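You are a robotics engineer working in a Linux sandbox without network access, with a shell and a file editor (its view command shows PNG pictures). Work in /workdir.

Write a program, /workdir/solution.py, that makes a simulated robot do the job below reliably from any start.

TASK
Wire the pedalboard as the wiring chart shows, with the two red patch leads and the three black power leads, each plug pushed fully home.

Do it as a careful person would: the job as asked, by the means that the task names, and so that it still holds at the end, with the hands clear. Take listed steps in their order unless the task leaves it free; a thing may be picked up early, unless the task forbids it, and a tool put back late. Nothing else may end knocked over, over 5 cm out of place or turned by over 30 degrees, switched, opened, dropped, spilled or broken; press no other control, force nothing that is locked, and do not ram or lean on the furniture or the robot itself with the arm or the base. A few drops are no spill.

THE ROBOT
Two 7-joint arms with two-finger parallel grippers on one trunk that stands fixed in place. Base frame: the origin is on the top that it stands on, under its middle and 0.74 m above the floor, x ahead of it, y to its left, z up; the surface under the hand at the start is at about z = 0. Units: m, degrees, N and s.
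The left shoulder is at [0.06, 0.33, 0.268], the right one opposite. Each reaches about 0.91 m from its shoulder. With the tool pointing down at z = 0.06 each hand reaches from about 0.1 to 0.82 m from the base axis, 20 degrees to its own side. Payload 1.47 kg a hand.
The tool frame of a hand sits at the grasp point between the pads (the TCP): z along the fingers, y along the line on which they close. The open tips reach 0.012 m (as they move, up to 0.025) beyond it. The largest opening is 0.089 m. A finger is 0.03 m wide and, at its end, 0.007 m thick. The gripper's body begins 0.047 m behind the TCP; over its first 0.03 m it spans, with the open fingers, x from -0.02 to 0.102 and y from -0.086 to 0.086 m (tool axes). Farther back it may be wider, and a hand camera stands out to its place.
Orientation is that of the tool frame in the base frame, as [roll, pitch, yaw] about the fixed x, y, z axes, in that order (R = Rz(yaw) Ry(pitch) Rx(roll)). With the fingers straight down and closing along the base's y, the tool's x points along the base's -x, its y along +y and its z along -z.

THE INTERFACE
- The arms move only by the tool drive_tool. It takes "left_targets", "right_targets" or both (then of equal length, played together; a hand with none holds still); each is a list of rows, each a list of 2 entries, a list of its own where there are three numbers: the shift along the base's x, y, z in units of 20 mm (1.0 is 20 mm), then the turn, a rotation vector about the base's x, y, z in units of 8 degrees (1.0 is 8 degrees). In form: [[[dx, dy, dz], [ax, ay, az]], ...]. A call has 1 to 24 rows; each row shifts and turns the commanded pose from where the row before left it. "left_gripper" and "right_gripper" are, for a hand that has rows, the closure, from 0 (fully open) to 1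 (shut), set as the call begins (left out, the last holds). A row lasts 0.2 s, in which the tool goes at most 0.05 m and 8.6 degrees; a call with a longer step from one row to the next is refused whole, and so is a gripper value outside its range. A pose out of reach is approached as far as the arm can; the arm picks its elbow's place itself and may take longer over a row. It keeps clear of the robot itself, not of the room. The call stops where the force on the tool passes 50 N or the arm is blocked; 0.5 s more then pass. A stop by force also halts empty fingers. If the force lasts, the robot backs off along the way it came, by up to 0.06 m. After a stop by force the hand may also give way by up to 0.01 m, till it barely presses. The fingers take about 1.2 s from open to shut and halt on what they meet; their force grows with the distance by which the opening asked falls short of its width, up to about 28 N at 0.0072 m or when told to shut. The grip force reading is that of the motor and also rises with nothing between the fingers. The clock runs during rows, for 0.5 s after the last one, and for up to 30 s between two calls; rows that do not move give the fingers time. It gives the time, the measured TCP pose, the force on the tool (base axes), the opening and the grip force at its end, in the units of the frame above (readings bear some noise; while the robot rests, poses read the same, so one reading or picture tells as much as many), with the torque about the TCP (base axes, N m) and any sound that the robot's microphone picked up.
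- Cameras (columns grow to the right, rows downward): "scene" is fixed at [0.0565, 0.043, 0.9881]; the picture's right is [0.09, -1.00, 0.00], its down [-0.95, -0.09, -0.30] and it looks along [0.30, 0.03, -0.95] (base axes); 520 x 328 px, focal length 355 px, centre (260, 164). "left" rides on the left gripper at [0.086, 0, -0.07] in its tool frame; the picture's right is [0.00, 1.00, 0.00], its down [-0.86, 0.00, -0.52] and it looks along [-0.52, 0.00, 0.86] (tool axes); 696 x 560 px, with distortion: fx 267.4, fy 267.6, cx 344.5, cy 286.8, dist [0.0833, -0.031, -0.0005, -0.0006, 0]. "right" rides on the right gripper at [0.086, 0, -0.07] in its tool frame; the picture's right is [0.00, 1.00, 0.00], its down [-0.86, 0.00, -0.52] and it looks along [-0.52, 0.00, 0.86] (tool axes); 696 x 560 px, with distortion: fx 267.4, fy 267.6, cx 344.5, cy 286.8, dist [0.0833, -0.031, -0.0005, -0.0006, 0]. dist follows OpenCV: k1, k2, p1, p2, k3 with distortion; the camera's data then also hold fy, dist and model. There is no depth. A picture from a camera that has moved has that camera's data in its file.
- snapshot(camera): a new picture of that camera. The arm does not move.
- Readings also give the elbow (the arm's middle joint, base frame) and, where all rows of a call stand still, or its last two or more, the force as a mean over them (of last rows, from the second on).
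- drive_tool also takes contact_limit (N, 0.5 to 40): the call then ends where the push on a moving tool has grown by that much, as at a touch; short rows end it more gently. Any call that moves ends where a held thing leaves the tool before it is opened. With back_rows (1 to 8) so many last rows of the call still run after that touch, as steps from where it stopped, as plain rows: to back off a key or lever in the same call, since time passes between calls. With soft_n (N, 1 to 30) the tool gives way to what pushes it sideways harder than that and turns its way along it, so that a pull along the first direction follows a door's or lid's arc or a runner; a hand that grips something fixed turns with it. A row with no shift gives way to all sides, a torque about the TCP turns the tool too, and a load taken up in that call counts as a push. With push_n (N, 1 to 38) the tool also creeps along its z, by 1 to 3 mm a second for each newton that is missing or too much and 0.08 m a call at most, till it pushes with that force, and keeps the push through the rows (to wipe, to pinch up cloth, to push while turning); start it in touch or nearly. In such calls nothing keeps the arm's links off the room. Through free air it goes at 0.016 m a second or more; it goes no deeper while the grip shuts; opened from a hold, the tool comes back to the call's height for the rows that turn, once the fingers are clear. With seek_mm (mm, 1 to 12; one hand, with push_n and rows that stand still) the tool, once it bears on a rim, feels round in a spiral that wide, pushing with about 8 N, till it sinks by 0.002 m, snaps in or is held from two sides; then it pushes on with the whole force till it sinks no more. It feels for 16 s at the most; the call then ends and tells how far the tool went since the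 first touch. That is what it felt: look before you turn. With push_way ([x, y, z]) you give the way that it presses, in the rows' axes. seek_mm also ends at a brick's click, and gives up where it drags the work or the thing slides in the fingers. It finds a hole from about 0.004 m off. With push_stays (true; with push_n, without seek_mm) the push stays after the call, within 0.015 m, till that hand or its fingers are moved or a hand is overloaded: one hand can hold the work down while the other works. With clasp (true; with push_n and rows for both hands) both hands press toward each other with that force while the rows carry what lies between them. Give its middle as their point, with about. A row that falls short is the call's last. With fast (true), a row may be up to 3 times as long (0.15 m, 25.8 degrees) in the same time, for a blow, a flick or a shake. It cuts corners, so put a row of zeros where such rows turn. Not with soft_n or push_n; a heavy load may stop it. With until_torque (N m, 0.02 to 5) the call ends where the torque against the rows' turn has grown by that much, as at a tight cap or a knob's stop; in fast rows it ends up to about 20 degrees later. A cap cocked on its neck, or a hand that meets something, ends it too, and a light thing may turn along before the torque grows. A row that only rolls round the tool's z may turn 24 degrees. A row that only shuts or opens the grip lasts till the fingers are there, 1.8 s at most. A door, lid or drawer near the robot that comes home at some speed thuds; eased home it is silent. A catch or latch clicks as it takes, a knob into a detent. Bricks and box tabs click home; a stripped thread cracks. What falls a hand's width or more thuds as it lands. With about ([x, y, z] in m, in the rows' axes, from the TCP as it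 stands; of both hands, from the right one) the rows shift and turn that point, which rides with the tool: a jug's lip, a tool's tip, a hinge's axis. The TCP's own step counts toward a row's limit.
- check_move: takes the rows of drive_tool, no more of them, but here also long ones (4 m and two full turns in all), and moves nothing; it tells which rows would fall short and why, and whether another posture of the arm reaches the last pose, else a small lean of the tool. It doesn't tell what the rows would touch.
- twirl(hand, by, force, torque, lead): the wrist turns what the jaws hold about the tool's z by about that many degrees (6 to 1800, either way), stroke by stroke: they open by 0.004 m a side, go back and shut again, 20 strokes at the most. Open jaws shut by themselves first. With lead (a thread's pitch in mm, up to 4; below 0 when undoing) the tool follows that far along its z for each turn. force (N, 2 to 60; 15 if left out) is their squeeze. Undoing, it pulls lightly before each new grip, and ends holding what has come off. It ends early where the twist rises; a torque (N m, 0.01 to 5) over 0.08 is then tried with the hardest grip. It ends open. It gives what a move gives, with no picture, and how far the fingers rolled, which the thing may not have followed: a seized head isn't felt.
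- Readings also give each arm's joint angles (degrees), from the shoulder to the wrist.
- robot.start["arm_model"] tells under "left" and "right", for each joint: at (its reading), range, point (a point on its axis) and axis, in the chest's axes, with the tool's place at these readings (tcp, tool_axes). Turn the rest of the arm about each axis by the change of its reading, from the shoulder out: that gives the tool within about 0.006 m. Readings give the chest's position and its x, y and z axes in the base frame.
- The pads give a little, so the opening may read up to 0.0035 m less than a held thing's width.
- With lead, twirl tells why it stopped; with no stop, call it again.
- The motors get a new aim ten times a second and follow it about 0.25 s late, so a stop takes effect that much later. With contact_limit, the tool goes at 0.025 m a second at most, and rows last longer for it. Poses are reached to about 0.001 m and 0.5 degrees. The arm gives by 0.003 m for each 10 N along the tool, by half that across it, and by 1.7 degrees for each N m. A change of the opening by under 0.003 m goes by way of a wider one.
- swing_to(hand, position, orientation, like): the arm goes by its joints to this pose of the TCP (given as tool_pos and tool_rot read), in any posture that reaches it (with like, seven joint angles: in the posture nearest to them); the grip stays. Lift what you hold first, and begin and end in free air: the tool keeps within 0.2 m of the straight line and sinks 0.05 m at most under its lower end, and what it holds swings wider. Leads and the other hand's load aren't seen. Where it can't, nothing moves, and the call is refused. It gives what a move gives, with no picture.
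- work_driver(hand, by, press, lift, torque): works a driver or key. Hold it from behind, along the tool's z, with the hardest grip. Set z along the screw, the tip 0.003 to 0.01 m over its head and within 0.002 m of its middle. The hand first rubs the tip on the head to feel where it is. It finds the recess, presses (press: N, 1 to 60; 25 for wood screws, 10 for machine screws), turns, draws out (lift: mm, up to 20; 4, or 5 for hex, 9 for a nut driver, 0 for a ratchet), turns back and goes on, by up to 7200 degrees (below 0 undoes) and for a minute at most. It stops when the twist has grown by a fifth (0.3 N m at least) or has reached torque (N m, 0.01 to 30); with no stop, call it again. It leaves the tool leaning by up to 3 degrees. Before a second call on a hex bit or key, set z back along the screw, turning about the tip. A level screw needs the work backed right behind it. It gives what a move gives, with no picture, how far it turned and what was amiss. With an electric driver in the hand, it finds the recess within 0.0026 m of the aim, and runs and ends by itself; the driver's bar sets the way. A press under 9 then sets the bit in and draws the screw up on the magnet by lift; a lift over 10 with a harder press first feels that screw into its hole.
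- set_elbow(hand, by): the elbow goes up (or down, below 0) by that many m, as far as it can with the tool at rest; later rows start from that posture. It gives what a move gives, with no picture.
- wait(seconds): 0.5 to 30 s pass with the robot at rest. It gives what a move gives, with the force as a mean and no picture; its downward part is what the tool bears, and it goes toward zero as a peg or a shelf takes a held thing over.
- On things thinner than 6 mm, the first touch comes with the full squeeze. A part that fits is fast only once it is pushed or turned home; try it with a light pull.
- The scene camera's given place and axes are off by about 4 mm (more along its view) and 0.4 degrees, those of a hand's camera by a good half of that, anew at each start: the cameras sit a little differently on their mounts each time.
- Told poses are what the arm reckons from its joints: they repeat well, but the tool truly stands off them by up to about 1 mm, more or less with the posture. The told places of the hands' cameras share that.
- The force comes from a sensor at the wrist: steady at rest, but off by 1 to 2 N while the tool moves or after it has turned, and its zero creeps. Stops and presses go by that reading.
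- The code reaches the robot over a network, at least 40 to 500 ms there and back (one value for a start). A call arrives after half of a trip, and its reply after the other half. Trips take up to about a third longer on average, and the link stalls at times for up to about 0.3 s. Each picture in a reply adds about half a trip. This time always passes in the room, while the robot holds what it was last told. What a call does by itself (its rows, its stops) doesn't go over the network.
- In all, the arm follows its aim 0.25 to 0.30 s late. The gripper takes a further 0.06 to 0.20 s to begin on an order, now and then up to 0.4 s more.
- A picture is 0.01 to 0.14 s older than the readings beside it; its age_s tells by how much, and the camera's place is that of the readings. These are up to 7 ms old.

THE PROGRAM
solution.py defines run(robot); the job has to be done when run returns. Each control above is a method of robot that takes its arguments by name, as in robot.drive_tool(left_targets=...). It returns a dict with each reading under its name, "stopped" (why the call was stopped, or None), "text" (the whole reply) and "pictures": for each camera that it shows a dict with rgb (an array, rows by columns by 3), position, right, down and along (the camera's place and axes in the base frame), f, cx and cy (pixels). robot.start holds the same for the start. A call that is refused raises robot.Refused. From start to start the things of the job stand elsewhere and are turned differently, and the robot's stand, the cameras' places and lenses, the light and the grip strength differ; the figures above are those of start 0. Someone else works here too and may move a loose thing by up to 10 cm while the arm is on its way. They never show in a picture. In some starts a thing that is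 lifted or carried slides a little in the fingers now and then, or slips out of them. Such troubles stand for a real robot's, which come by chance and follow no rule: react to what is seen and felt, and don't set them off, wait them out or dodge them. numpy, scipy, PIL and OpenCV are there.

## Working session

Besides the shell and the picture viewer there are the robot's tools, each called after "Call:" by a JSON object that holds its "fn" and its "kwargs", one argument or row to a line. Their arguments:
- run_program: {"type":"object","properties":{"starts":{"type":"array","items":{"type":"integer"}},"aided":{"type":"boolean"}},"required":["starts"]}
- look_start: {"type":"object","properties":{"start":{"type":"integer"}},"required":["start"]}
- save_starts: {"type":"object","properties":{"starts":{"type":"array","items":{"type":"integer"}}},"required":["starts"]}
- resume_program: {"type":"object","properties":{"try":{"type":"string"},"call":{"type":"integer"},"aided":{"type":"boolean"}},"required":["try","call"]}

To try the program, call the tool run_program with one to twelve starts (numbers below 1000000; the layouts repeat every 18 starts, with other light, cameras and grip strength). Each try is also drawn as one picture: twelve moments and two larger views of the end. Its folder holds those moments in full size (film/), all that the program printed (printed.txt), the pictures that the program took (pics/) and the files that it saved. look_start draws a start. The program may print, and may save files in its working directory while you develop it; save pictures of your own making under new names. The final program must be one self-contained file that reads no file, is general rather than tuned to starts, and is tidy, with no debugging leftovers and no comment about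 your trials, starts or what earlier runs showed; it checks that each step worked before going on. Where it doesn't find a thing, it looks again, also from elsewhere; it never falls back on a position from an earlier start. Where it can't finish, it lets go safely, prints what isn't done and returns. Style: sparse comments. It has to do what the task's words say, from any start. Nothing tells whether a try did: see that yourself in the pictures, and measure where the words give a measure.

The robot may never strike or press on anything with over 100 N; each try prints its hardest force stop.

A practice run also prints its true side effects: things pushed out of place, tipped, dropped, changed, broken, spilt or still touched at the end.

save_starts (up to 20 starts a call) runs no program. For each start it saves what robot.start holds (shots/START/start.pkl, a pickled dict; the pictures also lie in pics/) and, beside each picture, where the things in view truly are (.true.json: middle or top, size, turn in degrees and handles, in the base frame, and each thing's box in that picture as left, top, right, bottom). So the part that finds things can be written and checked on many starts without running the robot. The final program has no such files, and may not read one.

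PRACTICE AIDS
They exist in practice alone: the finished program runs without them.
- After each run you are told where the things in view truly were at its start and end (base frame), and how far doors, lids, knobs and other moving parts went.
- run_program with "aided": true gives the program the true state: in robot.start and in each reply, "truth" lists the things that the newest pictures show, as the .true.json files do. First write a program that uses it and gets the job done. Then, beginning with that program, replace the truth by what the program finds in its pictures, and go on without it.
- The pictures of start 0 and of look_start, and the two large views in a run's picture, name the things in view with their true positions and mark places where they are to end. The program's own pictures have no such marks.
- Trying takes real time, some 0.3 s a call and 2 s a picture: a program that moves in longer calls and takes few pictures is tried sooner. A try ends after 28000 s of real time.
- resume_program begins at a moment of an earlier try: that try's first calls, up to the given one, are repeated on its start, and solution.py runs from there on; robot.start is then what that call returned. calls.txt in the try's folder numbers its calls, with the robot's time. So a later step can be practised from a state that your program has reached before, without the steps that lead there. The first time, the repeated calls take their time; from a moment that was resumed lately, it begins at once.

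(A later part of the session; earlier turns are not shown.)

```bash
cd /workdir && cat src/40_leads.py src/45_trace.py src/48_chain.py
```

```text
@dataclass
class Plug:
    """front is the middle of the body's front face; the pin points along yaw."""
    kind: Kind
    front: np.ndarray
    yaw: float
    score: float = 0.0
    jack: int = None

    def at(self, ahead):
        return self.front + heading(self.yaw) * ahead

    @property
    def middle(self):
        return self.at(-self.kind.body / 2)

    @property
    def tail(self):
        return self.at(-self.kind.body - self.kind.relief)


def plug_scores(view, kind, fronts, yaws):
    """How much the picture looks like a level plug at each of these places."""
    axis = np.stack([np.cos(yaws), np.sin(yaws), 0 * yaws], -1)
    sight = fronts - view.place
    across = np.cross(axis, sight)
    across /= np.linalg.norm(across, axis=-1, keepdims=True)
    slant = abs((sight * axis).sum(-1)) / np.linalg.norm(np.cross(axis, sight), axis=-1)
    r, length, pin = kind.radius, kind.body, kind.pin
    bulge = slant[:, None, None] * r

    def look(aheads, sides, outward=0):
        ahead = np.array(aheads)[None, :, None] + outward * bulge
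        points = fronts[:, None, None] + ahead[..., None] * axis[:, None, None]
        points = points + np.array(sides)[None, None, :, None] * across[:, None, None]
        uv = view.project(points)
        values = sample(view.layers, uv)
        hidden = sample(view.free, uv) < 0.5
        values[hidden] = 0.4
        return values[..., kind.layer], values[..., 1 - kind.layer], values[..., 2]

    stations = np.linspace(-length + 0.0015, -0.0015, 8)
    own, other, _ = look(stations, [-r + 0.0014, 0, r - 0.0014])
    filled = np.minimum(own + 0.6 * other, 1)
    body = 0.5 * filled.mean(axis=1).min(axis=1) + 0.25 * filled.min(axis=2).mean(axis=1) + 0.25 * own.mean(axis=(1, 2))
    flanks = look(stations, [-r - 0.0018, r + 0.0018])[0].mean(axis=1)
    shoulders = look([0.002, 0.004], [-r + 0.0004, r - 0.0004], 0.5)[0].mean(axis=1)
    neck = look([-length - 0.003, -length - 0.006, -length - 0.009], [-r - 0.0003, r + 0.0003], -0.5)[0].mean(axis=1)
    own, other, _ = look(-length - np.array([0.002, 0.005, 0.008, 0.012, 0.016, 0.02, 0.024]), [-0.0015, 0, 0.0015])
    tail = np.minimum(own + 0.6 * other, 1).max(axis=2).mean(axis=1)
    own, _, anything = look(np.linspace(0.003, pin - 0.003, 4), [0])
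    metal = (anything - own * (kind is PATCH)).mean(axis=(1, 2))
    beyond = look(np.array([0.014, 0.018, 0.022]), [-r * 0.7, 0, r * 0.7])[0].max(axis=2).mean(axis=1)
    clutter = sum(weight * (0.7 * pair.min(axis=1) + 0.3 * pair.max(axis=1))
                  for weight, pair in ((0.6, flanks), (0.35, shoulders), (0.25, neck)))
    return body * (0.45 + 0.4 * tail + 0.15 * metal) - clutter - 0.3 * beyond


def refine_plug(view, plug):
    """Climbs to the best fit nearby."""
    steps = np.array(list(itertools.product((0, -1, 1), repeat=3)), float)
    middle, yaw, half = plug.middle, plug.yaw, plug.kind.body / 2
    for size in (0.002, 0.002, 0.001, 0.001, 0.0005, 0.0005, 0.00025):
        yaws = yaw + steps[:, 2] * size * 35
        middles = middle + size * (steps[:, :1] * heading(yaw) + 0.6 * steps[:, 1:2] * beside(yaw))
        scores = plug_scores(view, plug.kind, middles + half * np.stack([np.cos(yaws), np.sin(yaws), 0 * yaws], -1), yaws)
        best = np.argmax(scores)
        middle, yaw = middles[best], yaws[best]
    return Plug(plug.kind, middle + half * heading(yaw), wrap(yaw), float(scores[best]))


def behind_board(view, board, points):
    """True where the line of sight to a point passes through a box, or the point lies under the board."""
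    local, eye = board.local(points), board.local(view.place)
    hidden = (abs(local[..., 1]) < PLATE_HALF - 0.003) & (local[..., 0] > PLATE_FRONT + 0.002) & (local[..., 0] < PLATE_BACK)
    for height in (BOX_FOOT, 0.042, BOX_TOP):
        share = (height - local[..., 2]) / (eye[2] - local[..., 2])
        x, y = (local[..., k] + share * (eye[k] - local[..., k]) for k in (0, 1))
        hidden |= (share > 0) & (abs(y) < 0.222) & (x > -0.001) & (x < BOX_DEPTH + 0.002)
    return hidden


def find_plugs(view, board, kind, centre, half_size, floor=0.25):
    """The plugs that lie on the table in a rectangle, in the board's axes about a centre, the best first."""
    step = 0.0015
    grid = np.meshgrid(*(np.arange(-half, half, step) for half in half_size), indexing="ij")
    points = np.array([*centre[:2], kind.radius]) + np.stack([*grid, 0 * grid[0]], -1) @ board.axes()
    colour = view.at(view.layers, points)[..., kind.layer] * view.sees(points) * ~behind_board(view, board, points)
    colour *= np.hypot(points[..., 0], points[..., 1]) > TRUNK_FOOT
    thick = cv2.GaussianBlur(colour, (0, 0), 0.55 * kind.radius / step)
    wide = cv2.GaussianBlur(colour, (0, 0), 2.5 * kind.radius / step)
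    thick[(thick < 0.6) | (wide > 0.72)] = 0
    seeds = []
    while len(seeds) < 150 and thick.max() > 0:
        row, column = np.unravel_index(np.argmax(thick), thick.shape)
        seeds.append(points[row, column])
        cv2.circle(thick, (int(column), int(row)), 3, 0, -1)
    if not seeds:
        return []
    turns = np.linspace(-np.pi, np.pi, 36, endpoint=False)
    yaws = np.tile(turns, len(seeds))
    fronts = np.repeat(seeds, len(turns), axis=0) + kind.body / 2 * np.stack([np.cos(yaws), np.sin(yaws), 0 * yaws], -1)
    scores = plug_scores(view, kind, fronts, yaws)
    tried, found = [], []
    for k in np.argsort(-scores)[:300]:
        rough = Plug(kind, fronts[k], yaws[k])
        if scores[k] < floor - 0.3 or len(tried) >= 30:
            break
        if all(np.linalg.norm(rough.middle - p.middle) > 0.012 or abs(wrap(rough.yaw - p.yaw)) > 0.4 for p in tried):
            tried.append(rough)
            found.append(refine_plug(view, rough))
    plugs = []
    for plug in sorted(found, key=lambda p: -p.score):
        if plug.score > floor and not any(overlap(plug, other) for other in plugs):
            plugs.append(plug)
    return plugs


def overlap(a, b):
    """Whether two fits claim the same body."""
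    spots = np.linspace(0.15, 0.85, 8)
    first, second = (np.array([p.at(-p.kind.body * s) for s in spots]) for p in (a, b))
    return (np.linalg.norm(first[:, None] - second, axis=-1).min(axis=1) < 0.0065).mean() > 0.3


def standing_out(view, board, jack, kind):
    """How far a plug's body stands off this jack, or None if there is no plug in it."""
    aheads = -np.arange(0.0, 0.08, 0.001)
    sides = np.array([-1, 0, 1]) * (kind.radius - 0.0016)
    best = (0.3, None)
    for drift in np.linspace(-0.003, 0.003, 7):
        points = board.jack(jack) + aheads[:, None, None] * heading(board.yaw) + (sides[:, None] + drift) * beside(board.yaw)
        layers = view.at(view.layers, points)
        body = np.minimum(layers[..., kind.layer] + 0.5 * layers[..., 1 - kind.layer], 1).min(axis=1)
        for out in range(-3, round(kind.pin * 1000) + 3):
            end = out + round(kind.body * 1000)
            best = max(best, (body[end - 16:end].mean() - 0.7 * body[end:end + 7].mean(), out / 1000), key=lambda b: b[0])
    return best[1]


TRACE_STEP = 0.004


@dataclass
class Lead:
    """path runs from the first end's tail to the second's; an end that wasn't found is None."""
    kind: Kind
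    ends: list
    path: np.ndarray
    cost: float

    def reversed(self):
        return Lead(self.kind, self.ends[::-1], self.path[::-1], self.cost)

    def shift_from(self, other):
        """From 0 to 2: how many of its ends lie elsewhere than another lead's."""
        def apart(a, b):
            return 0.5 if a is None or b is None else min(np.linalg.norm(a.middle - b.middle) / 0.04, 1)
        return min(sum(map(apart, self.ends, ends)) for ends in (other.ends, other.ends[::-1]))


class Tracer:
    """Follows the cables of one colour over the table."""
    CELL = 0.001

    def __init__(self, views, board, kind):
        self.views, self.board, self.kind = views, board, kind
        self.corner = np.array([-0.42, -0.5])
        grid = np.meshgrid(np.arange(0, 0.62, self.CELL), np.arange(0, 1.0, self.CELL))
        points = board.world(np.stack([grid[0] + self.corner[0], grid[1] + self.corner[1], 0 * grid[0] + kind.cable_radius], -1))
        self.cost = np.full(points.shape[:2], 0.5, np.float32)
        for view in reversed(views):
            layers = view.at(view.layers, points)
            own = cv2.GaussianBlur(layers[..., kind.layer], (0, 0), 0.9)
            broad = cv2.morphologyEx(own, cv2.MORPH_OPEN, cv2.getStructuringElement(cv2.MORPH_ELLIPSE, (17, 17)))
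            cover = cv2.dilate(layers[..., 1 - kind.layer], np.ones((3, 3)))
            seen = view.sees(points) & ~behind_board(view, board, points)
            crests = own[seen & (own - broad > 0.25) & (own > 0.93 * cv2.dilate(own, np.ones((3, 3))))]
            strong = np.clip(np.percentile(crests, 40), 0.5, 0.85) if len(crests) else 0.85
            cost = np.minimum(1 - np.minimum((own - 0.6 * broad) / strong, 1), 1 - 0.6 * cover)
            self.cost[seen] = cost[seen]

    def _start(self, plug):
        view = self.views[0]
        tail, back = self.board.local(view.on_plane([plug.tail, plug.tail - 0.01 * heading(plug.yaw)], self.kind.cable_radius))[:, :2]
        return tail, np.arctan2(*(back - tail)[::-1])

    def _grow(self, plug):
        """Beam search for smooth paths along the colour; one (places, headings, costs, parents) for each step."""
        place, way = self._start(plug)
        sideways, turned = (grid.ravel() for grid in np.meshgrid(np.linspace(-0.003, 0.003, 7), np.linspace(-0.3, 0.3, 5)))
        places = place + sideways[:, None] * beside(way)[:2]
        steps = [(places, way + turned, (sideways / 0.003) ** 2 * 0.3 + turned ** 2 * 4, None)]
        turns = np.array([-0.55, -0.36, -0.22, -0.12, -0.05, 0, 0.05, 0.12, 0.22, 0.36, 0.55])
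        astray = np.zeros(len(places))
        for _ in range(round(1.12 * self.kind.cable / TRACE_STEP)):
            places, ways, costs, _ = steps[-1]
            parents = np.repeat(np.arange(len(ways)), len(turns))
            turn = np.tile(turns, len(ways))
            ways = ways[parents] + turn
            ahead = TRACE_STEP * np.stack([np.cos(ways), np.sin(ways)], -1)
            places = places[parents] + ahead
            miss = sample(self.cost, (np.stack([places, places - ahead / 2]) - self.corner) / self.CELL, 0.7).mean(axis=0)
            costs = costs[parents] + miss + np.minimum(9 * turn ** 2, 2.4 * abs(turn))
            astray = 0.75 * astray[parents] + miss
            order = np.argsort(costs + 3 * astray)
            cells = np.c_[places / 0.0016, wrap(ways) / 0.1][order].round() @ [1e6, 1e3, 1]
            keep = order[np.sort(np.unique(cells, return_index=True)[1])[:900]]
            steps.append((places[keep], ways[keep], costs[keep], parents[keep]))
            astray = astray[keep]
        return steps

    def _path(self, steps, count, index):
        path = []
        for places, _, _, parents in steps[count::-1]:
            path.append([*places[index], self.kind.cable_radius])
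            index = index if parents is None else parents[index]
        return self.board.world(path[::-1])

    def leads_from(self, plug, others):
        """The best lead from a plug to each of the others, and last the best one with an open end."""
        steps = self._grow(plug)
        full = self.kind.cable / TRACE_STEP
        leads = []
        for other in others:
            place, way = self._start(other)
            best = (np.inf, 0, 0)
            for count in range(round(0.75 * full), len(steps)):
                places, ways, costs, _ = steps[count]
                total = costs + 1.5 * np.linalg.norm(places - place, axis=1) / TRACE_STEP + 3 * abs(wrap(ways - way - np.pi))
                best = min(best, (total.min() + ((count / full - 1) / 0.04) ** 2, count, int(np.argmin(total))))
            leads.append(Lead(self.kind, [plug, other], self._path(steps, *best[1:]), best[0]))
        costs = steps[round(full)][2]
        return leads + [Lead(self.kind, [plug, None], self._path(steps, round(full), np.argmin(costs)), costs.min())]


def pair_up(tracer, plugs, count, earlier):
    """The likeliest leads, as many as count, between these plugs. Plugs that sit in jacks are all used."""
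    singles, pairs = [], {}
    for a, plug in enumerate(plugs):
        others = [b for b in range(len(plugs)) if b != a]
        *joined, single = tracer.leads_from(plug, [plugs[b] for b in others])
        singles.append(single)
        for b, lead in zip(others, joined):
            key = (min(a, b), max(a, b))
            if key not in pairs or lead.cost < pairs[key].cost:
                pairs[key] = lead

    def price(lead):
        doubt = sum(45 if plug is None else 60 * (1 - plug.score) for plug in lead.ends)
        return lead.cost + doubt + 8 * min((lead.shift_from(old) for old in earlier), default=0)

    single_prices = [price(lead) for lead in singles]
    pair_prices = {key: price(lead) for key, lead in pairs.items()}

    def best(left, wanted):
        if not left or not wanted:
            return 150 * wanted + 1000 * sum(plugs[k].jack is not None for k in left), []
        a, rest = left[0], left[1:]
        cost, leads = best(rest, wanted)
        choices = [(cost + 1000 * (plugs[a].jack is not None), leads)]
        cost, leads = best(rest, wanted - 1)
        choices.append((cost + single_prices[a], [singles[a]] + leads))
        for b in rest:
            if plugs[a].jack is None or plugs[b].jack is None:
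                cost, leads = best([k for k in rest if k != b], wanted - 1)
                choices.append((cost + pair_prices[a, b], [pairs[a, b]] + leads))
        return min(choices, key=lambda choice: choice[0])

    return best(list(range(len(plugs))), count)[1]


OUT_OF_REACH = 10


@dataclass
class Pose:
    """A TCP pose. With no pitch or roll the fingers point down and the camera looks towards yaw."""
    place: np.ndarray
    yaw: float
    pitch: float = 0.0
    roll: float = 0.0

    def rotation(self):
        return Rotation.from_euler("ZYX", [self.yaw, -self.pitch, self.roll]) * Rotation.from_euler("y", np.pi)

    def numbers(self):
        return np.r_[self.place, self.yaw, self.pitch, self.roll]

    def shifted(self, shift):
        return Pose(self.place + shift, self.yaw, self.pitch, self.roll)

    def turned(self, yaw=0.0, pitch=0.0):
        return Pose(self.place, self.yaw + yaw, self.pitch + pitch, self.roll)

    def point(self, in_tool):
        return self.place + self.rotation().apply(in_tool)

    @staticmethod
    def of(numbers):
        return Pose(np.array(numbers[:3]), *numbers[3:])

    @staticmethod
    def putting(in_tool, place, yaw, pitch=0.0, roll=0.0):
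        """The pose that brings a point of the tool to a place."""
        pose = Pose(np.zeros(3), yaw, pitch, roll)
        return pose.shifted(place - pose.point(in_tool))


def at_height(pose, height):
    return pose.shifted((height - pose.place[2]) * UP)


def course_through(waypoints, step, turn=0.13):
    course = [waypoints[0]]
    for start, goal in zip(waypoints, waypoints[1:]):
        change = goal.numbers() - start.numbers()
        count = max(1, int(np.ceil(max(np.linalg.norm(change[:3]) / step, np.linalg.norm(change[3:]) / turn))))
        course += [Pose.of(start.numbers() + change * (k + 1) / count) for k in range(count)]
    return course


class Chain:
    """An arm's kinematics, worked for many postures at once."""

    def __init__(self, start, hand):
        model, chest = start["arm_model"][hand], np.array(start["chest axes"])
        points = start["chest position"] + np.array([*model["point"], model["tcp"]]) @ chest
        self.shoulder, self.links = points[0], np.diff(points, axis=0)
        self.axes = np.array(model["axis"]) @ chest
        self.tool = (np.array(model["tool_axes"]) @ chest).T
        self.at = np.radians(model["at"])
        self.low, self.high = np.radians(model["range"]).T
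        self.side = SIDES[hand]

    def _settle(self, joints, pose, rounds):
        """Reaches a pose with the least motion of the joints, as the robot does. Returns the angles, the joints' places and the miss."""
        rotation = pose.rotation().as_matrix()
        for _ in range(rounds):
            steps = Rotation.from_rotvec(((joints - self.at)[..., None] * self.axes).reshape(-1, 3)).as_matrix()
            turns = list(itertools.accumulate(steps.reshape(-1, 7, 3, 3).swapaxes(0, 1), np.matmul))
            links, axes = (np.einsum("knij,kj->nki", turns, vectors) for vectors in (self.links, self.axes))
            ends = self.shoulder + np.cumsum(links, axis=1)
            jacobian = np.concatenate([np.cross(axes, ends[:, -1:] - ends + links), axes], axis=2)
            twist = Rotation.from_matrix(rotation @ (turns[-1] @ self.tool).swapaxes(1, 2)).as_rotvec()
            miss = np.c_[pose.place - ends[:, -1], twist]
            step = (jacobian @ np.linalg.solve(jacobian.swapaxes(1, 2) @ jacobian + 1e-6 * np.eye(6), miss[..., None]))[..., 0]
            joints = joints + step / np.maximum(np.linalg.norm(step, axis=1, keepdims=True) / 0.4, 1)
        return joints, ends - links, np.linalg.norm(miss, axis=1)

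    def _discomfort(self, joints, places, board):
        """High near the joints' ends, with the elbow out to the side, and with the arm near the trunk or behind the board."""
        margin = np.minimum(joints - self.low, self.high - joints).min(axis=-1)
        margin = np.minimum(margin, joints[..., 5] - 0.05)
        elbow, wrist = places[..., 3, :], places[..., 6, :]
        arm, upper = wrist - self.shoulder, elbow - self.shoulder
        aside = np.cross(arm, upper)[..., 2] / np.linalg.norm(arm[..., :2], axis=-1)
        trunk = np.min([np.linalg.norm((elbow + share * (wrist - elbow))[..., :2], axis=-1) for share in (0, 0.35, 0.7, 1)], axis=0)
        cost = ramp(margin, 0.25, 0.05) + 3 * abs(aside) + 0.2 * abs(joints[..., 2]) + ramp(trunk, 0.17, 0.11)
        barred = (margin < 0.05) | (abs(aside) > 0.22) | (trunk < 0.11)
        if board is not None:
            barred |= board.local(np.stack([elbow, wrist]))[..., 0].max(axis=0) > 0.16
        return cost + OUT_OF_REACH * barred

    def posture(self, waypoints, board):
        """The joint angles from which the arm follows these waypoints with most ease, and what that costs."""
        x, y, _ = waypoints[0].place - self.shoulder
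        bearing = self.side * np.arctan2(y, x)
        joints = np.array([(-bearing - swivel, lean, swivel, 2.0, 0, 1.2, self.side * waypoints[0].yaw - bearing - np.pi)
                           for lean in (-0.5, 0, 0.5) for swivel in np.linspace(-1.5, 1.5, 11)])
        states = []
        for pose in course_through(waypoints, 0.04, 0.2):
            states.append(self._settle(states[-1][0] if states else joints, pose, 3 if states else 20))
        joints, places, misses = map(np.array, zip(*states))
        roll = joints[..., 6]
        roll -= 2 * np.pi * np.round((roll.max(axis=0) + roll.min(axis=0)) / (4 * np.pi))
        costs = (self._discomfort(joints, places, board) + OUT_OF_REACH * (misses > 0.002)).max(axis=0)
        return joints[0, np.argmin(costs)], costs.min()
```

```bash
cd /workdir && cat src/50_arms.py src/55_grasp.py src/57_plan.py; cat dev/wrap.py dev/replay.py dev/sum.py dev/brief.py dev/edit.py
```

```text
class Arms:
    """Moves the hands through waypoints and keeps track of what they were told."""
    FULL_GAP = 0.0888

    def __init__(self, robot):
        self.robot = robot
        self.reading = robot.start
        self.sounds = ""
        self.chains = {hand: Chain(robot.start, hand) for hand in HANDS}
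        self.aim = {hand: self._measured(hand, 0.0) for hand in HANDS}
        self.camera_shift = {hand: np.zeros(3) for hand in HANDS}

    def _measured(self, hand, near):
        turned = Rotation.from_euler("xyz", self.reading[f"{hand}_tool_rot"], degrees=True)
        yaw, pitch, roll = (turned * Rotation.from_euler("y", -np.pi)).as_euler("ZYX")
        return Pose(np.array(self.reading[f"{hand}_tool_pos"], float), near + wrap(yaw - near), -pitch, roll)

    def pose(self, hand):
        return self._measured(hand, self.aim[hand].yaw)

    def force(self, hand):
        return np.array(self.reading[f"{hand}_wrist_force"], float)

    def gap(self, hand):
        return self.reading[f"{hand}_finger_gap"]

    def heard(self, sound):
        """Whether there was such a sound since this was last asked."""
        was, self.sounds = sound in self.sounds, self.sounds.replace(sound, "")
        return was

    @staticmethod
    def _rows(course):
        return [[((b.place - a.place) / 0.02).tolist(),
                 ((b.rotation() * a.rotation().inv()).as_rotvec(degrees=True) / 8).tolist()]
                for a, b in zip(course, course[1:])]

    def can_follow(self, hand, waypoints):
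        rows = self._rows(course_through([self.aim[hand], *waypoints], 0.4, 1.0))
        return "fall short" not in self.robot.check_move(**{f"{hand}_targets": rows[:24]})["text"]

    def move(self, hand, *waypoints, gap=None, step=0.04, rest=0, loaded=False, **options):
        """Plays waypoints. Returns False if the hand was stopped or fell short."""
        course = course_through([self.aim[hand], *waypoints], step) + [waypoints[-1]] * rest
        if gap is not None:
            options[f"{hand}_gripper"] = float(np.clip(1 - gap / self.FULL_GAP, 0, 1))
        for first in range(0, len(course) - 1, 24):
            part = course[first:first + 25]
            self.reading = self.robot.drive_tool(**{f"{hand}_targets": self._rows(part)}, **options)
            self.sounds += " ".join(line for line in self.reading["text"].splitlines() if line.startswith("heard"))
            error = self._measured(hand, part[-1].yaw).numbers() - part[-1].numbers()
            failed = self.reading["stopped"] or np.linalg.norm(error / [1, 1, 1, 8, 8, 8]) > 0.008
            # Under load the hand gives way while its command stands; a free hand's command goes on from near where it is.
            share = 1 if failed or "push_n" in options else 0 if loaded else 0.3
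            self.aim[hand] = Pose.of(part[-1].numbers() + share * error)
            if failed:
                return False
        return True

    def grip(self, hand, gap):
        return self.move(hand, self.aim[hand], gap=gap, loaded=True)

    def swing(self, hand, pose, joints):
        try:
            self.reading = self.robot.swing_to(hand=hand, position=pose.place.tolist(), like=np.degrees(joints).tolist(),
                                               orientation=pose.rotation().as_euler("xyz", degrees=True).tolist())
        except self.robot.Refused as refusal:
            note("REFUSED", hand, np.round(pose.numbers(), 2), np.degrees(joints).round(), refusal)
            return False
        self.aim[hand] = self._measured(hand, pose.yaw)
        if abs(np.degrees(joints) - self.reading[f"{hand}_joint angles"]).max() > 15: note("POSTURE", np.degrees(joints).round(), self.reading[f"{hand}_joint angles"])
        return not self.reading["stopped"]

    def look(self, hand):
        return View(self.robot.snapshot(camera=hand)["pictures"][hand], self.gap(hand), self.camera_shift[hand])




AGAINST_BOARD = 10


@dataclass
class Grip:
    """The hand comes down at the first pose, slides through the others and shuts at the last.

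    back is how far the TCP then stands behind the plug's front or, on a cable, behind its tail."""
    poses: list
    opening: float
    back: float
    risk: float
    tilt: float = 0.0

    def turned(self, yaw):
        return replace(self, poses=[pose.turned(yaw) for pose in self.poses])

    def way_down(self):
        return [at_height(self.poses[0], SWING_Z), *self.poses]


def on_table(place, yaw, opening, roll=0.0):
    """The pose with the fingertips on either side of a place, just above the table."""
    height = 0.0008 + (opening / 2 + 0.007) * abs(np.sin(roll))
    return Pose.putting([0, 0, finger_reach(opening)], place * [1, 1, 0] + height * UP, yaw, 0.0, roll)


def hits_board(board, seated, poses, opening):
    """Whether the hand, coming down to one of these poses, would touch the board or a plug in it."""
    profile = [(0, 0), (0.007, 0), (0.007, 0.019), (0.013, 0.022), (0.013, 0.035), (0.024, 0.048), (0.034, 0.061), (0.045, 0.075)]
    hull = [(x, side * (opening / 2 + out), finger_reach(opening) - up)
            for x in (-0.015, 0, 0.015) for side in (-1, 1) for out, up in profile]
    hull += [(x, y, -0.047 if x < 0.04 else -0.055) for x in np.linspace(-0.02, 0.102, 6) for y in (-0.045, 0, 0.045)]
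    x, y, z = board.local(np.concatenate([pose.point(np.array(hull)) for pose in poses])).T
    blocks = [(PLATE_FRONT, PLATE_BACK, 0, PLATE_HALF, BOX_FOOT), (0, BOX_DEPTH, 0, 0.223, BOX_TOP), (0.012, BOX_DEPTH, 0, 0.21, KNOB_TOP)]
    blocks += [(-0.046, 0, JACK_ALONG[jack], 0.006, JACK_Z + 0.007) for jack in seated]
    margin = 0.0025
    return any(((x > near - margin) & (x < far + margin) & (abs(y - middle) < half + margin) & (z < top + margin)).any()
               for near, far, middle, half, top in blocks)


def clutter(view, place, yaw, radius, opening, reach):
    """What lies in the fingers' way beside a round thing, mm by mm along it. A cable across one finger adds up to about 2."""
    sight = place * [1, 1, 0] - view.place
    inner = radius * np.hypot(1, (sight @ beside(yaw)) / sight[2]) + 0.0022
    across = np.arange(inner, opening / 2 + 0.0085, 0.001)
    across = np.r_[-across, across][:, None]
    along = np.arange(-reach, reach + 1)[:, None, None] / 1000
    points = place * [1, 1, 0] + radius * UP + along * heading(yaw) + across * beside(yaw)
    return (ramp(view.at(view.layers, points)[..., 2], 0.45, 0.8) * view.sees(points)).sum(axis=1) / 18


def leaning_ways(place, yaw, radius, opening):
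    """Ways to end upright with a plug between the fingers: at once, or leaning at first and pushing it aside."""
    yield [on_table(place, yaw, opening)]
    for lean, side in itertools.product(np.radians((8, 15, 22)), (1, -1)):
        if (opening + 0.007) * np.sin(lean) < 2 * radius - 0.002:
            aside = -side * (0.004 + 0.065 * np.sin(lean)) * beside(yaw)
            yield [on_table(place + share * aside, yaw, opening, side * lean * (1 - share)) for share in (0, 0.5, 1)]


def times_near(place, places, reach):
    return sum(np.linalg.norm((place - other)[:2]) < reach for other in places)


def plug_grip(view, board, seated, plug, tried):
    """The least hindered grip on a plug that lies on the table. Cables across it are ploughed away along its axis."""
    grips = []
    for back, slack in itertools.product((0.019, 0.024, 0.029), (0.011, 0.005)):
        place, opening = plug.at(-back), 2 * plug.kind.radius + slack
        lane = clutter(view, place, plug.yaw, plug.kind.radius, opening, 116)
        for poses in leaning_ways(place, plug.yaw, plug.kind.radius, opening):
            if hits_board(board, seated, poses, opening):
                continue
            for entry in range(-100, 61, 5):
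                shift = entry / 1000 * heading(plug.yaw)
                under = lane[entry + 100:entry + 133].sum()
                swept = lane[min(entry, 0) + 100:max(entry, 0) + 133].sum()
                risk = min(under, 4) + 0.06 * min(swept, 15) + 0.005 * abs(entry) + 0.1 * (entry < 0) + 1.2 * abs(poses[0].roll)
                risk += 25 * (back - 0.019) + 0.1 * (slack < 0.01) + 0.7 * times_near(place + shift, tried, 0.009)
                lead_in = [poses[0].shifted(share * shift) for share in (1, 0.5)] if entry else []
                grips.append(Grip(lead_in + poses, opening, back, risk, 0.4 * (lane[130:175].sum() > 0.7)))
    for grip in sorted(grips, key=lambda grip: grip.risk):
        if not hits_board(board, seated, grip.poses[:2], grip.opening):
            return grip
    return Grip([], 0.0, 0.0, AGAINST_BOARD)


def cable_grips(view, board, seated, lead, tried):
    """Some grips on a lead's cable near its first end, the least hindered first."""
    grips = []
    for k in range(6, min(len(lead.path) - 8, 60)):
        way = lead.path[k - 3] - lead.path[k + 3]
        pose = on_table(lead.path[k], np.arctan2(way[1], way[0]), 0.016)
        stretch = lead.path[k - 3:k + 4]
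        shown = (view.at(view.layers, stretch)[:, lead.kind.layer] * view.sees(stretch) * ~behind_board(view, board, stretch)).mean()
        risk = clutter(view, pose.place, pose.yaw, 0.0035, 0.016, 16).sum() + 4 * max(0.6 - shown, 0) + 7 * k * TRACE_STEP
        if not hits_board(board, seated, [pose], 0.02):
            grips.append(Grip([pose], 0.016, k * TRACE_STEP, risk))
    for _ in range(min(len(grips), 6)):
        yield min(grips, key=lambda grip: grip.risk + times_near(grip.poses[0].place, tried, 0.015))


def centred(view, kind, grip):
    """The same grip on a cable, moved sideways to where this view shows the cable."""
    pose = grip.poses[0]
    offsets = np.linspace(-0.008, 0.008, 17)[:, None] * beside(pose.yaw)
    points = np.array([*pose.place[:2], kind.cable_radius]) + offsets + np.linspace(-0.012, 0.012, 13)[:, None, None] * heading(pose.yaw)
    shown = view.at(view.layers, points)[..., kind.layer].mean(axis=0) - 30 * np.linalg.norm(offsets, axis=1)
    return replace(grip, poses=[pose.shifted(offsets[np.argmax(shown)])])


def cramped(place):
    """By how much a place is too near the robot, or too far from it, for both arms to work there."""
    near, far = (np.hypot(place[0] - 0.06, abs(place[1]) + offset) for offset in (-0.33, 0.33))
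    return max(0.17 - np.hypot(*place[:2]), 0.27 - near, far - 0.68, 0)


def free_place(view, board, lead, start, ahead):
    """Where to take a hand, which holds a lead so far behind its first plug's middle, so that the plug will lie clear."""
    anchor = lead.ends[1]
    length = lead.kind.cable - ahead + lead.kind.body / 2
    stiff = ramp(ahead, 0.13, 0.05)
    old = start.place + ahead * heading(start.yaw) if ahead < 0.03 else lead.path[0]
    patch = np.array([(x, y) for x in np.linspace(-0.03, 0.03, 31) for y in np.linspace(-0.028, 0.028, 29)])
    places = []
    for way, distance, turn in itertools.product(np.arange(0, 6.28, 0.393), (0.02, 0.05, 0.08, 0.11, 0.15, 0.2), (0, -0.6, 0.6)):
        pose = Pose(start.place + distance * heading(way), start.yaw + turn)
        trail = stiff * heading(pose.yaw) + (1 - stiff) * (old - pose.place) / np.linalg.norm(old - pose.place)
        yaw = np.arctan2(trail[1], trail[0])
        middle = (pose.place + ahead * heading(yaw)) * [1, 1, 0]
        points = middle + patch[:, :1] * heading(yaw) + patch[:, 1:] * beside(yaw)
        cost = 25 * view.at(view.layers, points, 0.3)[:, 2].mean() + 5 * distance + 0.3 * abs(turn)
        if ahead > 0.03:
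            cost += 20 * max(heading(way) @ heading(start.yaw) - 0.3 * stiff, 0) + 2 * (np.linalg.norm((middle - old)[:2]) < 0.04)
        for point, clear in ((middle, 0.09), (pose.place, 0.075)):
            x, y, _ = board.local(point)
            cost += 100 * (max(x + clear, 0) + max(-x - 0.28, 0) + max(abs(y) - 0.28, 0) + cramped(point))
        if anchor is not None:
            stretch = np.linalg.norm((pose.place - anchor.tail)[:2]) - length
            cost += 10 * max(stretch, 0) if anchor.jack is None else 300 * max(stretch + 0.05, 0)
        places.append((cost, pose))
    return min(places, key=lambda place: place[0])[1]


def loop_path(kind, a, b):
    """About where a lead lies once it joins these jacks, in the board's axes."""
    left, right = sorted(JACK_ALONG[[a, b]])
    depth = 0.054 + (kind.cable - right + left) / 2
    corners = [(0, left), (0.04 - depth, left), (-depth, left + 0.04), (-depth, right - 0.04), (0.04 - depth, right), (0, right)]
    return np.concatenate([np.linspace(start, end, 20) for start, end in zip(corners, corners[1:])])


def cover(paths, place):
    """From 0 to 1: how likely one of these cables is to lie over a plug at this place."""
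    return max((ramp(np.linalg.norm(path - place[:2], axis=1).min(), 0.045, 0.02) for path in paths), default=0.0)


def trapping(path, loop, link):
    """How badly a loop traps a lead that lies on this path and will make this link: most near the board, and if it has to double back."""
    total = 0.0
    for leg in loop[[0, -1], 1]:
        crossings = path[1:][np.diff(path[:, 1] > leg), 0]
        if len(crossings):
            offsets = JACK_ALONG[list(link[1:])] - leg
            doubling = ramp(abs(offsets).min(), -0.05, 0.12) * (offsets.prod() > 0)
            total += ramp(crossings.max(), loop[:, 0].min() - 0.02, -0.03) ** 2 * (0.4 + 1.5 * doubling)
    return total


def is_barred(plug, jack, barred):
    return times_near(plug.middle, [place for place, goal in barred if goal == jack], 0.01) > 0


def first_step(board, lead, link, loops, barred):
    """The best way to begin a link with this lead: its cost, the lead with the end to take first in front, and that end's jack."""
    steps = []
    for way, (jack, mate) in itertools.product((lead, lead.reversed()), (link[1:], link[:0:-1])):
        here, there = board.local([end.middle for end in way.ends])[:, :2]
        tails = np.array([(-0.04, JACK_ALONG[jack]), (-0.04, JACK_ALONG[mate])])
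        crossed = (here[1] - there[1]) * (tails[0, 1] - tails[1, 1]) < 0
        drag = max(np.linalg.norm(tails[0] - there) - 0.95 * lead.kind.cable, 0)
        left_at = there if drag < 0.02 else board.local(way.path[-min(round(drag / TRACE_STEP) - 4, len(way.path))])
        stub = np.linspace((0, JACK_ALONG[jack]), (-0.08, JACK_ALONG[jack]), 9)
        cost = 1.5 * crossed + 1.2 * is_barred(way.ends[0], jack, barred) + 3 * drag + np.linalg.norm(tails - [here, there], axis=1).sum()
        cost += sum(trapping(board.local(lead.path), loop, link) for loop in loops)
        steps.append((cost + cover(loops + [stub], left_at) + 3 * (there[0] - here[0]), way, jack))
    return min(steps, key=lambda step: step[0])


def plan_order(board, leads, links, loops, hindrances, barred):
    """The lead and jack to go on with, chosen so that finished loops will hinder the later leads least."""
    count = range(len(leads))
    places = [board.local([end.middle for end in lead.ends]) for lead in leads]
    steps = {(k, link): first_step(board, leads[k], link, loops, barred) for k in count for link in links if link[0] is leads[k].kind}
    harms = {(k, link, sooner): 1.5 * sum(cover([loop_path(*sooner)], place) for place in places[k])
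             + trapping(board.local(leads[k].path), loop_path(*sooner), link) for k, link in steps for sooner in links}

    def cost(chosen, order):
        total = hindrances[order[0]] + sum(steps[k, chosen[k]][0] for k in count)
        total += sum(rank * places[k][:, 0].max() for rank, k in enumerate(order))
        return total + sum(harms[later, chosen[later], chosen[sooner]] for sooner, later in itertools.combinations(order, 2))

    choices = [chosen for chosen in itertools.permutations(links, len(leads)) if all((k, chosen[k]) in steps for k in count)]
    chosen, order = min(itertools.product(choices, itertools.permutations(count)), key=lambda plan: cost(*plan))
    note("plan", [(leads[k].kind.name, np.round(places[k][:, :2].ravel() * 1000).astype(int).tolist(), chosen[k][1:]) for k in order], round(cost(chosen, order), 2), [round(float(harms[b, chosen[b], chosen[a]]), 1) for a, b in itertools.combinations(order, 2)])
    return steps[order[0], chosen[order[0]]][1:]


# ---- development logging ----
import pickle as _pk, time as _tm, sys as _sys, traceback as _tb
_lf=open('log.txt','w',buffering=1)
def note(*a): print(*a,file=_lf)
def _r3(x): return [round(float(v),1) for v in x]
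class _Log:
    def __init__(s,robot):
        s._r=robot; s.start=robot.start; s.Refused=robot.Refused; s.n=0; s.last=robot.start; s.truth=robot.start.get('truth')
    def snapshot(s,camera):
        r=s._r.snapshot(camera=camera); s.n+=1
        p=dict(r['pictures'][camera]); p['png']=cv2.imencode('.png',p.pop('rgb'))[1]
        p['state']={k:v for k,v in s.last.items() if k not in('pictures','text','arm_model','truth')}
        p['truth']=s.truth=r.get('truth'); p['hand']=camera
        f=_sys._getframe(1); p['shift']=getattr(f.f_locals.get('self'),'camera_shift',{}).get(camera)
        f=f.f_back
        while f.f_code.co_name in('look_from','look_down','<listcomp>'): f=f.f_back
        if f.f_code.co_name=='<listcomp>': f=f.f_back
        p['where']=f.f_code.co_name
        job=f.f_locals.get('self'); b=getattr(job,'board',None)
        p['board']=None if b is None else (b.origin,b.yaw); p['seated']={j:k.name for j,k in getattr(job,'seated',{}).items()}
        _pk.dump(p,open('p%03d_%s.pkl'%(s.n,p['where'].strip('_')),'wb'))
        note('   [%d] snapshot %s %s'%(s.n,camera,p['where']))
        return r
    def check_move(s,**k):
        r=s._r.check_move(**k); s.n+=1; note('   [%d] check'%s.n,list(k),repr(r.get('text'))[:400]); return r
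    def __getattr__(s,name):
        def call(**k):
            r=getattr(s._r,name)(**k); s.n+=1; s.last=r
            hs=[h for h in('left','right') if h+'_targets' in k or k.get('hand')==h]
            ex=[l for l in r['text'].split('\n') if not l.startswith(('left_','right_','chest','time','left joints','right joints'))]
            f=_sys._getframe(1)
            while f.f_code.co_name in('go','move','grip','swing','begin','look_from','<listcomp>'): f=f.f_back
            note('   [%d] %.1fs %s%s'%(s.n,r['time_s'],f.f_code.co_name,'~' if name=='swing_to' else ''),*['%s %s %s J%s F%s g%.1f'%(h[0],_r3(np.array(r[h+'_tool_pos'])*1000),r[h+'_tool_rot'],str([round(j) for j in r[h+'_joint angles']]).replace(' ',''),r[h+'_wrist_force'],r[h+'_finger_gap']*1000) for h in hs],' | '.join(ex)[:300])
            return r
        return call
_run=run
def run(robot):
    t=_tm.time(); c=_tm.process_time()
    try: _run(_Log(robot))
    except Exception:
        note(_tb.format_exc()); raise
    finally: note('real',round(_tm.time()-t),'cpu',round(_tm.process_time()-c))
exec(open('/workdir/dev/lib.py').read())
np.set_printoptions(suppress=True,linewidth=200)
class R: pass
LINKS=[(POWER,1,6),(POWER,4,8),(POWER,7,10),(PATCH,2,9),(PATCH,3,11)]
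def pics(run): return sorted(glob.glob(run+'/p*.pkl'),key=lambda f:int(f.split('/p')[-1].split('_')[0]))
def pic(run,n): return glob.glob(run+'/p%03d_*'%n)[0]
def SV(f): return LV(f,LP(f)['shift'])
def job_at(run,n):
    f=pic(run,n); v=SV(f); r=R(); r.start=L('shots/%d/start.pkl'%(int(run.split('start')[1])%18))
    J=Job(r); J.board=fit_board([v],Board(*v.p['board']))[0]; J.views=[v]; J.links=LINKS; J.hand=v.p['hand']
    J.seated={j:PATCH if k=='red' else POWER for j,k in v.p['seated'].items()}
    later=[g for g in pics(run)[pics(run).index(f)+1:][:2] if 'find_leads' in g or 'look_from' in g]
    J.look_from=lambda *a,**k: SV(later.pop(0)) if later else v
    return J
def draw_leads(J,v):
    im=bgr(v.rgb)
    for l,c in zip(J.leads,[(0,255,0),(255,255,0),(255,0,255),(0,255,255),(255,128,0)]):
        for u in v.project(l.path)[::2]: cv2.circle(im,(int(u[0]),int(u[1])),1,c,-1)
        for e in l.ends:
            if e is not None: draw_plug(im,v,e,c)
    return im
def draw_grip(im,v,pose,opening,c=(255,255,255)):
    for s in (-1,1):
        poly(im,v.project(pose.point(np.array([(x,s*(opening/2+y),finger_reach(opening)) for x,y in((-.015,0),(.015,0),(.015,.007),(-.015,.007))]))),c,True)
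import sys,subprocess,re
for r in sys.argv[1:]:
    out=subprocess.run(['python','dev/brief.py',r],capture_output=True,text=True).stdout.splitlines()
    print('==',r); line=''
    for l in out:
        if re.match(r'\d+ (options|standing|plan|hindr|fingers)',l): continue
        m=re.match(r'(\d+) MOVE (\w)\w+ (\S+) (.*)',l)
        if m:
            if line: print(line)
            line='%s %s%s %s'%(m[1],m[2],m[3],re.sub(r'\.?\s+',' ',m[4]).replace('.]',']')); continue
        m=re.match(r'\d+ hover (\[.*?\]) (\S+) (\S+) back (\S+) open (\S+) entry (\S+) roll (\S+) risk (\S+)',l)
        if m: line+=' s%s b%d e%s r%s k%s'%(m[3],float(m[4])*1000,m[6],m[7],m[8]); continue
        m=re.match(r'\d+ jacks (\d+) (\[.*?\]) (\[.*?\])',l)
        if m: js=eval(m[2]); line+=' J%d%s%s'%(len(js),'*'*(int(m[1]) in js),[float(x) for x in m[3][1:-1].split()][:2]); continue
        m=re.match(r'  push (.*)\| end (\[.*?\]) side max (\S+)',l)
        if m:
            steps=m[1].split(); snap='snap' in m[1]
            line+=(' ok@%s %s'%(steps[-1],m[2]) if snap and float(m[3])<5 else ' PUSH '+m[1]+m[2]+' side'+m[3]); continue
        if line: print(line); line=''
        print('   ',re.sub(r'J\[.*?\] ','',l)[:170])
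    if line: print(line)
import sys,re
# condensed log: python dev/brief.py run [from] [to]
L=open(sys.argv[1]+'/log.txt').read().splitlines()
a=int(sys.argv[2]) if len(sys.argv)>2 else 0; b=int(sys.argv[3]) if len(sys.argv)>3 else 10**9
n=0; push=[]
for l in L:
    m=re.match(r'\s+\[(\d+)\]',l)
    if m: n=int(m.group(1))
    if not a<=n<=b: continue
    if l.startswith('push '):
        v=[float(x) for x in re.findall(r'-?\d+\.?\d*',l)]; push.append(v); continue
    if 'push_home' in l:
        if 'heard' in l or 'stopped' in l: push.append(l[l.index(' g')+1:].split(' ',1)[1])
        continue
    if push:
        print('  push',' '.join(p if isinstance(p,str) else '%.0f:%.0f'%(p[0],-p[3]) for p in push),'| end',[p for p in push if not isinstance(p,str)][-1][1:3],'side max',max(max(abs(p[4]),abs(p[5])) for p in push if not isinstance(p,str))); push=[]
    if m:
        if 'heard' in l or 'stopped' in l or 'short' in l: print(l.strip()[:230])
    elif l.startswith('lead'):
        if '-l' in sys.argv: print(l)
    else: print('%d'%n,l[:200])
def sub(f,*pairs):
    s=open(f).read()
    for a,b in pairs:
        assert a in s,(f,a)
        s=s.replace(a,b)
    open(f,'w').write(s)
def between(f,a,b,new):
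    s=open(f).read(); i=s.index(a); j=s.index(b,i); open(f,'w').write(s[:i]+new+s[j:])
```

```bash
cd /workdir && python dev/sum.py runs/012_start47 runs/012_start51 | cut -c1-230
```

```text
== runs/012_start47
    17 camera right [1.8 0.4 1.6] [0, 1, 2, 3, 4, 5, 6, 7, 8, 9, 10, 11]
    28 camera left [ 0.8 -1.2  1.4] [0, 1, 2, 3, 4, 5, 6, 7, 8, 9, 10, 11]
30 b1 [-29 224]
30 b10 [ -34 -322] s0.99 b19 e0 r0 k0.0 J7*[-0.5, -1.4] PUSH -16:-0 -12:0 -10:0 -8:2 -7:4 -5:5 -5:6 -3:6 heard: snap -1:6 0:11 1:17 [0.0, -0.7] side5.8
59 b7 [-50 65] s1.0 b19 e30 r0 k0.52
    [68] 93.4s come_down l [387.1, 122.1, 27.5] [-179.7, -0.3, -75.5] F[0.0, -0.8, 2.6] g15.9 stopped in row 6 (left hand): the force on the tool changed by as much as was as
    68 SETBACK the left hand didn't get there: stopped in row 6 (left hand): the force on the tool changed by as much as was asked; the commanded pose now lies on the row's l
73 b7 [-49 74] s1.0 b19 e30 r0 k0.45
    [81] 114.0s come_down l [388.6, 143.0, 28.0] [-179.4, -0.3, -82.4] F[-0.1, 0.0, 0.0] g15.9 stops so far: 1, the hardest at 50 N | stopped in row 3 (left hand): the force 
    81 SETBACK the left hand didn't get there: stopped in row 3 (left hand): the force on the tool passed its limit at 50 N (the readings are from after the stop); the comman
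86 b7 [-48 74] s1.0 b19 e40 r0 k0.52
    [94] 135.5s come_down l [387.3, 157.1, 26.2] [-179.9, -0.3, -82.5] F[0.0, 0.1, -0.1] g15.9 stops so far: 1, the hardest at 50 N | stopped in row 3 (left hand): the force 
    94 SETBACK the left hand didn't get there: stopped in row 3 (left hand): the force on the tool changed by as much as was asked; the commanded pose now lies on the row's l
99 bNone [-48 74]
    103 draw out [-49.  -1.  26.] 75 centred 0 back 0.052 risk 0.36 to [-159.    3.   26.] 110
    106 SETBACK a finger came down on something
111 bNone [-48 74]
    115 draw out [-53. -18.  26.] 76 centred 0 back 0.068 risk 0.48 to [-128.  -45.   26.] 76
127 b7 [-89 41] s1.0 b19 e5 r0 k0.03 J8*[-1.0, 0.5] ok@1:16 [-0.3, -1.6]
157 b8 [ -60 -153] s1.0 b24 e0 r0 k0.13 J9*[0.3, -1.2] ok@0:17 [0.1, -0.8]
186 b4 [-30 203]
186 b4 [-30 203]
    190 draw out [-51. 134.  26.] 67 centred 2 back 0.052 risk 0.36 to [-159.   31.   26.] 102
202 b4 [-173 108] s1.0 b19 e0 r0 k0.0 J7*[-1.7, 2.6] ok@2:17 [-1.1, -0.7]
231 r3 [-100 169] s0.98 b19 e0 r0 k0.0 J7*[-0.9, 0.4] ok@3:18 [-1.3, -0.7]
268 r11 [-145 -292] s0.98 b19 e0 r0 k0.0 J4*[-0.2, -1.0] ok@12:12 [-1.7, -0.2]
308 b6 [-190 -265] s0.99 b19 e0 r0 k0.0 J6*[0.3, 1.2] ok@0:15 [0.3, -1.1]
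335 b1 [-233 131]
335 b1 [-233 131]
    339 draw out [-240.   84.   26.] 86 centred 0 back 0.024 risk 0.17 to [-160.   79.   26.] 86
351 b1 [-154 126] s1.0 b19 e0 r0 k0.0 J3*[-1.9, 1.3] ok@2:15 [-0.2, -1.6]
380 r9 [-193 -180] s0.99 b19 e0 r0 k0.0 J2*[-0.6, -1.2] ok@3:16 [0.1, -0.2]
416 r2 [-221 229]
416 r2 [-221 229]
    420 draw out [-215.  185.   26.] 100 centred 0 back 0.024 risk 0.17 to [-144.  149.   26.] 65
432 r2 [-122 190] s0.98 b19 e0 r0 k0.0 J3*[-2.2, 1.3] ok@3:17 [-0.5, -0.5]
    472 stands {7: 0.001, 4: 0.001, 3: -0.001, 6: 0.001, 1: 0.0, 2: -0.002}
    474 stands {10: 0.001, 7: 0.001, 8: 0.001, 4: 0.001, 11: 0.0, 6: 0.001, 9: -0.001}
    475 real 1095 cpu 83
== runs/012_start51
    17 camera right [1.1 0.8 2.3] [0, 1, 2, 3, 4, 5, 6, 7, 8, 9, 10, 11]
    28 camera left [ 0.4  2.6 -2.4] [0, 1, 2, 3, 4, 5, 7, 9, 10, 11]
34 bNone None
    39 draw out [-220.  151.   26.] 91 centred 2 back 0.024 risk 0.17 to [-120.  110.   26.] 91
55 bNone None
    59 draw out [-59. -12.  26.] 83 centred 0 back 0.176 risk 4.2 to [-243.  -90.   26.] 83
    62 SETBACK a finger came down on something
71 bNone None
    75 draw out [-59. -74.  26.] 95 centred 0 back 0.236 risk 4.57 to [-197. -133.   26.] 95
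    78 SETBACK a finger came down on something
87 bNone None
    91 draw out [-59. -73.  26.] 94 centred 0 back 0.236 risk 3.51 to [-259.  -74.   26.] 94
104 r2 [-44 269] s0.96 b19 e0 r0 k0.0 J9*[-0.7, 1.2] PUSH -35:-0 -31:0 -29:0 -28:2 -27:5 -25:3 -22:2 -17:3 -16:3 -14:3 -12:3 -10:6 -10:9 -9:11 -7:9 -5:9 -3:9 -2:9 heard: snap 1:10 2:14 2:21 [-0.7, -0.7] side6.4
143 r9 [ -90 -208] s0.98 b19 e0 r0 k0.0 J9*[0.8, 0.3] ok@2:16 [0.3, -1.2]
179 b7 [-119 239] s0.99 b19 e0 r0 k0.0 J8*[-1.1, 2.0] PUSH -17:-0 -12:-0 -10:-0 -9:-0 -8:2 -6:3 -4:7 -3:8 heard: snap 0:6 1:10 1:14 1:20 [0.1, -0.6] side6.0
209 b10 [-135 -138] s1.0 b19 e0 r0 k0.0 J6*[1.5, -0.5] ok@2:16 [0.1, -1.0]
239 b4 [-120 137] s0.9 b19 e20 r0 k0.37 J6*[-1.1, 1.0] PUSH -16:-0 -12:0 -10:0 -8:0 -6:0 -4:2 -1:3 0:5 1:6 2:8 4:7 4:14 4:16 4:21 [-0.6, -0.6] side5.4 PUSH -0:-0 -0:4 heard: snap 0:6 2:9 2:14 2:20 [-0.9, 2.3] side7.2
281 b8 [-237 -211]
281 b8 [-237 -211]
    285 draw out [-127.  -11.   26.] -112 centred 1 back 0.208 risk 1.46 to [-88.  92.  26.] -112
298 b8 [-197 -99] s0.89 b19 e30 r0 k0.8 J5*[1.1, -0.6] ok@-2:17 [0.8, -1.0]
328 b1 [-69 -50] s0.82 b19 e-25 r0 k0.57
    [339] 570.6s sight_jack r [408.9, 154.9, 130.7] [179.9, 10.1, -180.0] F[-0.6, 0.5, -0.7] g10.8 heard: pop, pop
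 J2*[-1.9, 5.0] J1*[-2.0, 4.9]
    342 SETBACK the jack TUNER DC wasn't seen
    355 stands {2: -0.002, 7: None, 4: 0.001}
    357 stands {9: -0.001, 7: None, 10: None, 4: 0.0, 8: 0.0}
 J5[-0.7, 0.2] J4[0.2, 1.1]
379 b10 [ -58 -155] s0.99 b29 e0 r0 k0.25 J5*[-1.5, 1.3] PUSH -16:-0 -12:0 -10:-0 -8:0 -6:1 -5:2 -4:3 -3:5 -3:7 -2:10 -2:11 -1:11 heard: snap 2:11 3:14 6:9 9:13 12:12 [-1.4, -2.2] side9.5
414 b7 [-71 -14] s0.99 b19 e0 r0 k0.0 J5*[-0.2, -0.6] ok@2:16 [-0.2, -0.9]
442 b1 [-63 65] s0.91 b24 e-55 r0 k0.78
    449 SETBACK a finger came down on something
454 b1 [-61 65] s0.94 b24 e-65 r0 k0.96
    461 SETBACK a finger came down on something
466 b1 [-62 64] s0.93 b24 e-75 r0 k0.96
    473 SETBACK a finger came down on something
478 bNone [-64 66]
    482 draw out [-191.  -50.   26.] 73 centred 4 back 0.164 risk 1.15 to [-133. -186.   26.] 73
    485 SETBACK a finger came down on something
490 bNone [-63 65]
    494 draw out [-195.  -68.   26.] 80 centred 3 back 0.184 risk 1.29 to [-136. -204.   26.] 80
511 bNone None
    515 draw out [ -76. -243.   26.] 38 centred 1 back 0.024 risk 0.17 to [-112. -210.   26.] 72
526 b1 [-108 -2] s0.96 b19 e20 r0 k0.26 J5*[0.6, -0.5] ok@11:14 [1.5, -0.7]
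564 b6 [-105 -127] s0.98 b19 e25 r0 k0.53 J4*[1.7, -0.6] ok@1:18 [0.8, 0.3]
596 r3 [-168 184] s0.94 b19 e0 r0 k0.0 J3*[-2.0, 1.6] ok@1:16 [-0.2, -1.3]
632 r11 [-198 -282]
632 r11 [-198 -282]
    636 draw out [-195. -236.   26.] -95 centred 1 back 0.024 risk 0.17 to [ -86. -231.   26.] -95
648 r11 [ -88 -277] s0.98 b19 e0 r0 k0.0 J2*[1.7, -0.6] PUSH -33:-0 -29:0 -28:-0 -26:-0 -24:-0 -20:0 -17:4 -16:6 -15:5 -13:6 -11:8 -11:9 -11:14 -9:14 -6:12 -4:13 -1:8 -1:14 1:12 2:13 5:11 7:11 9:12 10:13 12:12 [-1.4, -1.0] side4.0
    [697] 1079.7s insert r [375.7, -183.7, 59.0] [-179.8, -0.5, 176.8] F[-0.7, 0.7, -1.1] g13.7 the right tool went since the first touch: [0.0124, 0.0006, 0.0045] | stopped 
 ok@12:10 [-1.0, 3.0]
    723 stands {2: -0.003, 4: -0.001, 7: 0.002, 1: 0.001, 6: 0.0, 3: -0.003}
    725 stands {9: -0.002, 4: 0.001, 8: 0.0, 10: 0.0, 7: -0.001, 6: 0.0, 11: -0.002}
    726 real 1880 cpu 137
```

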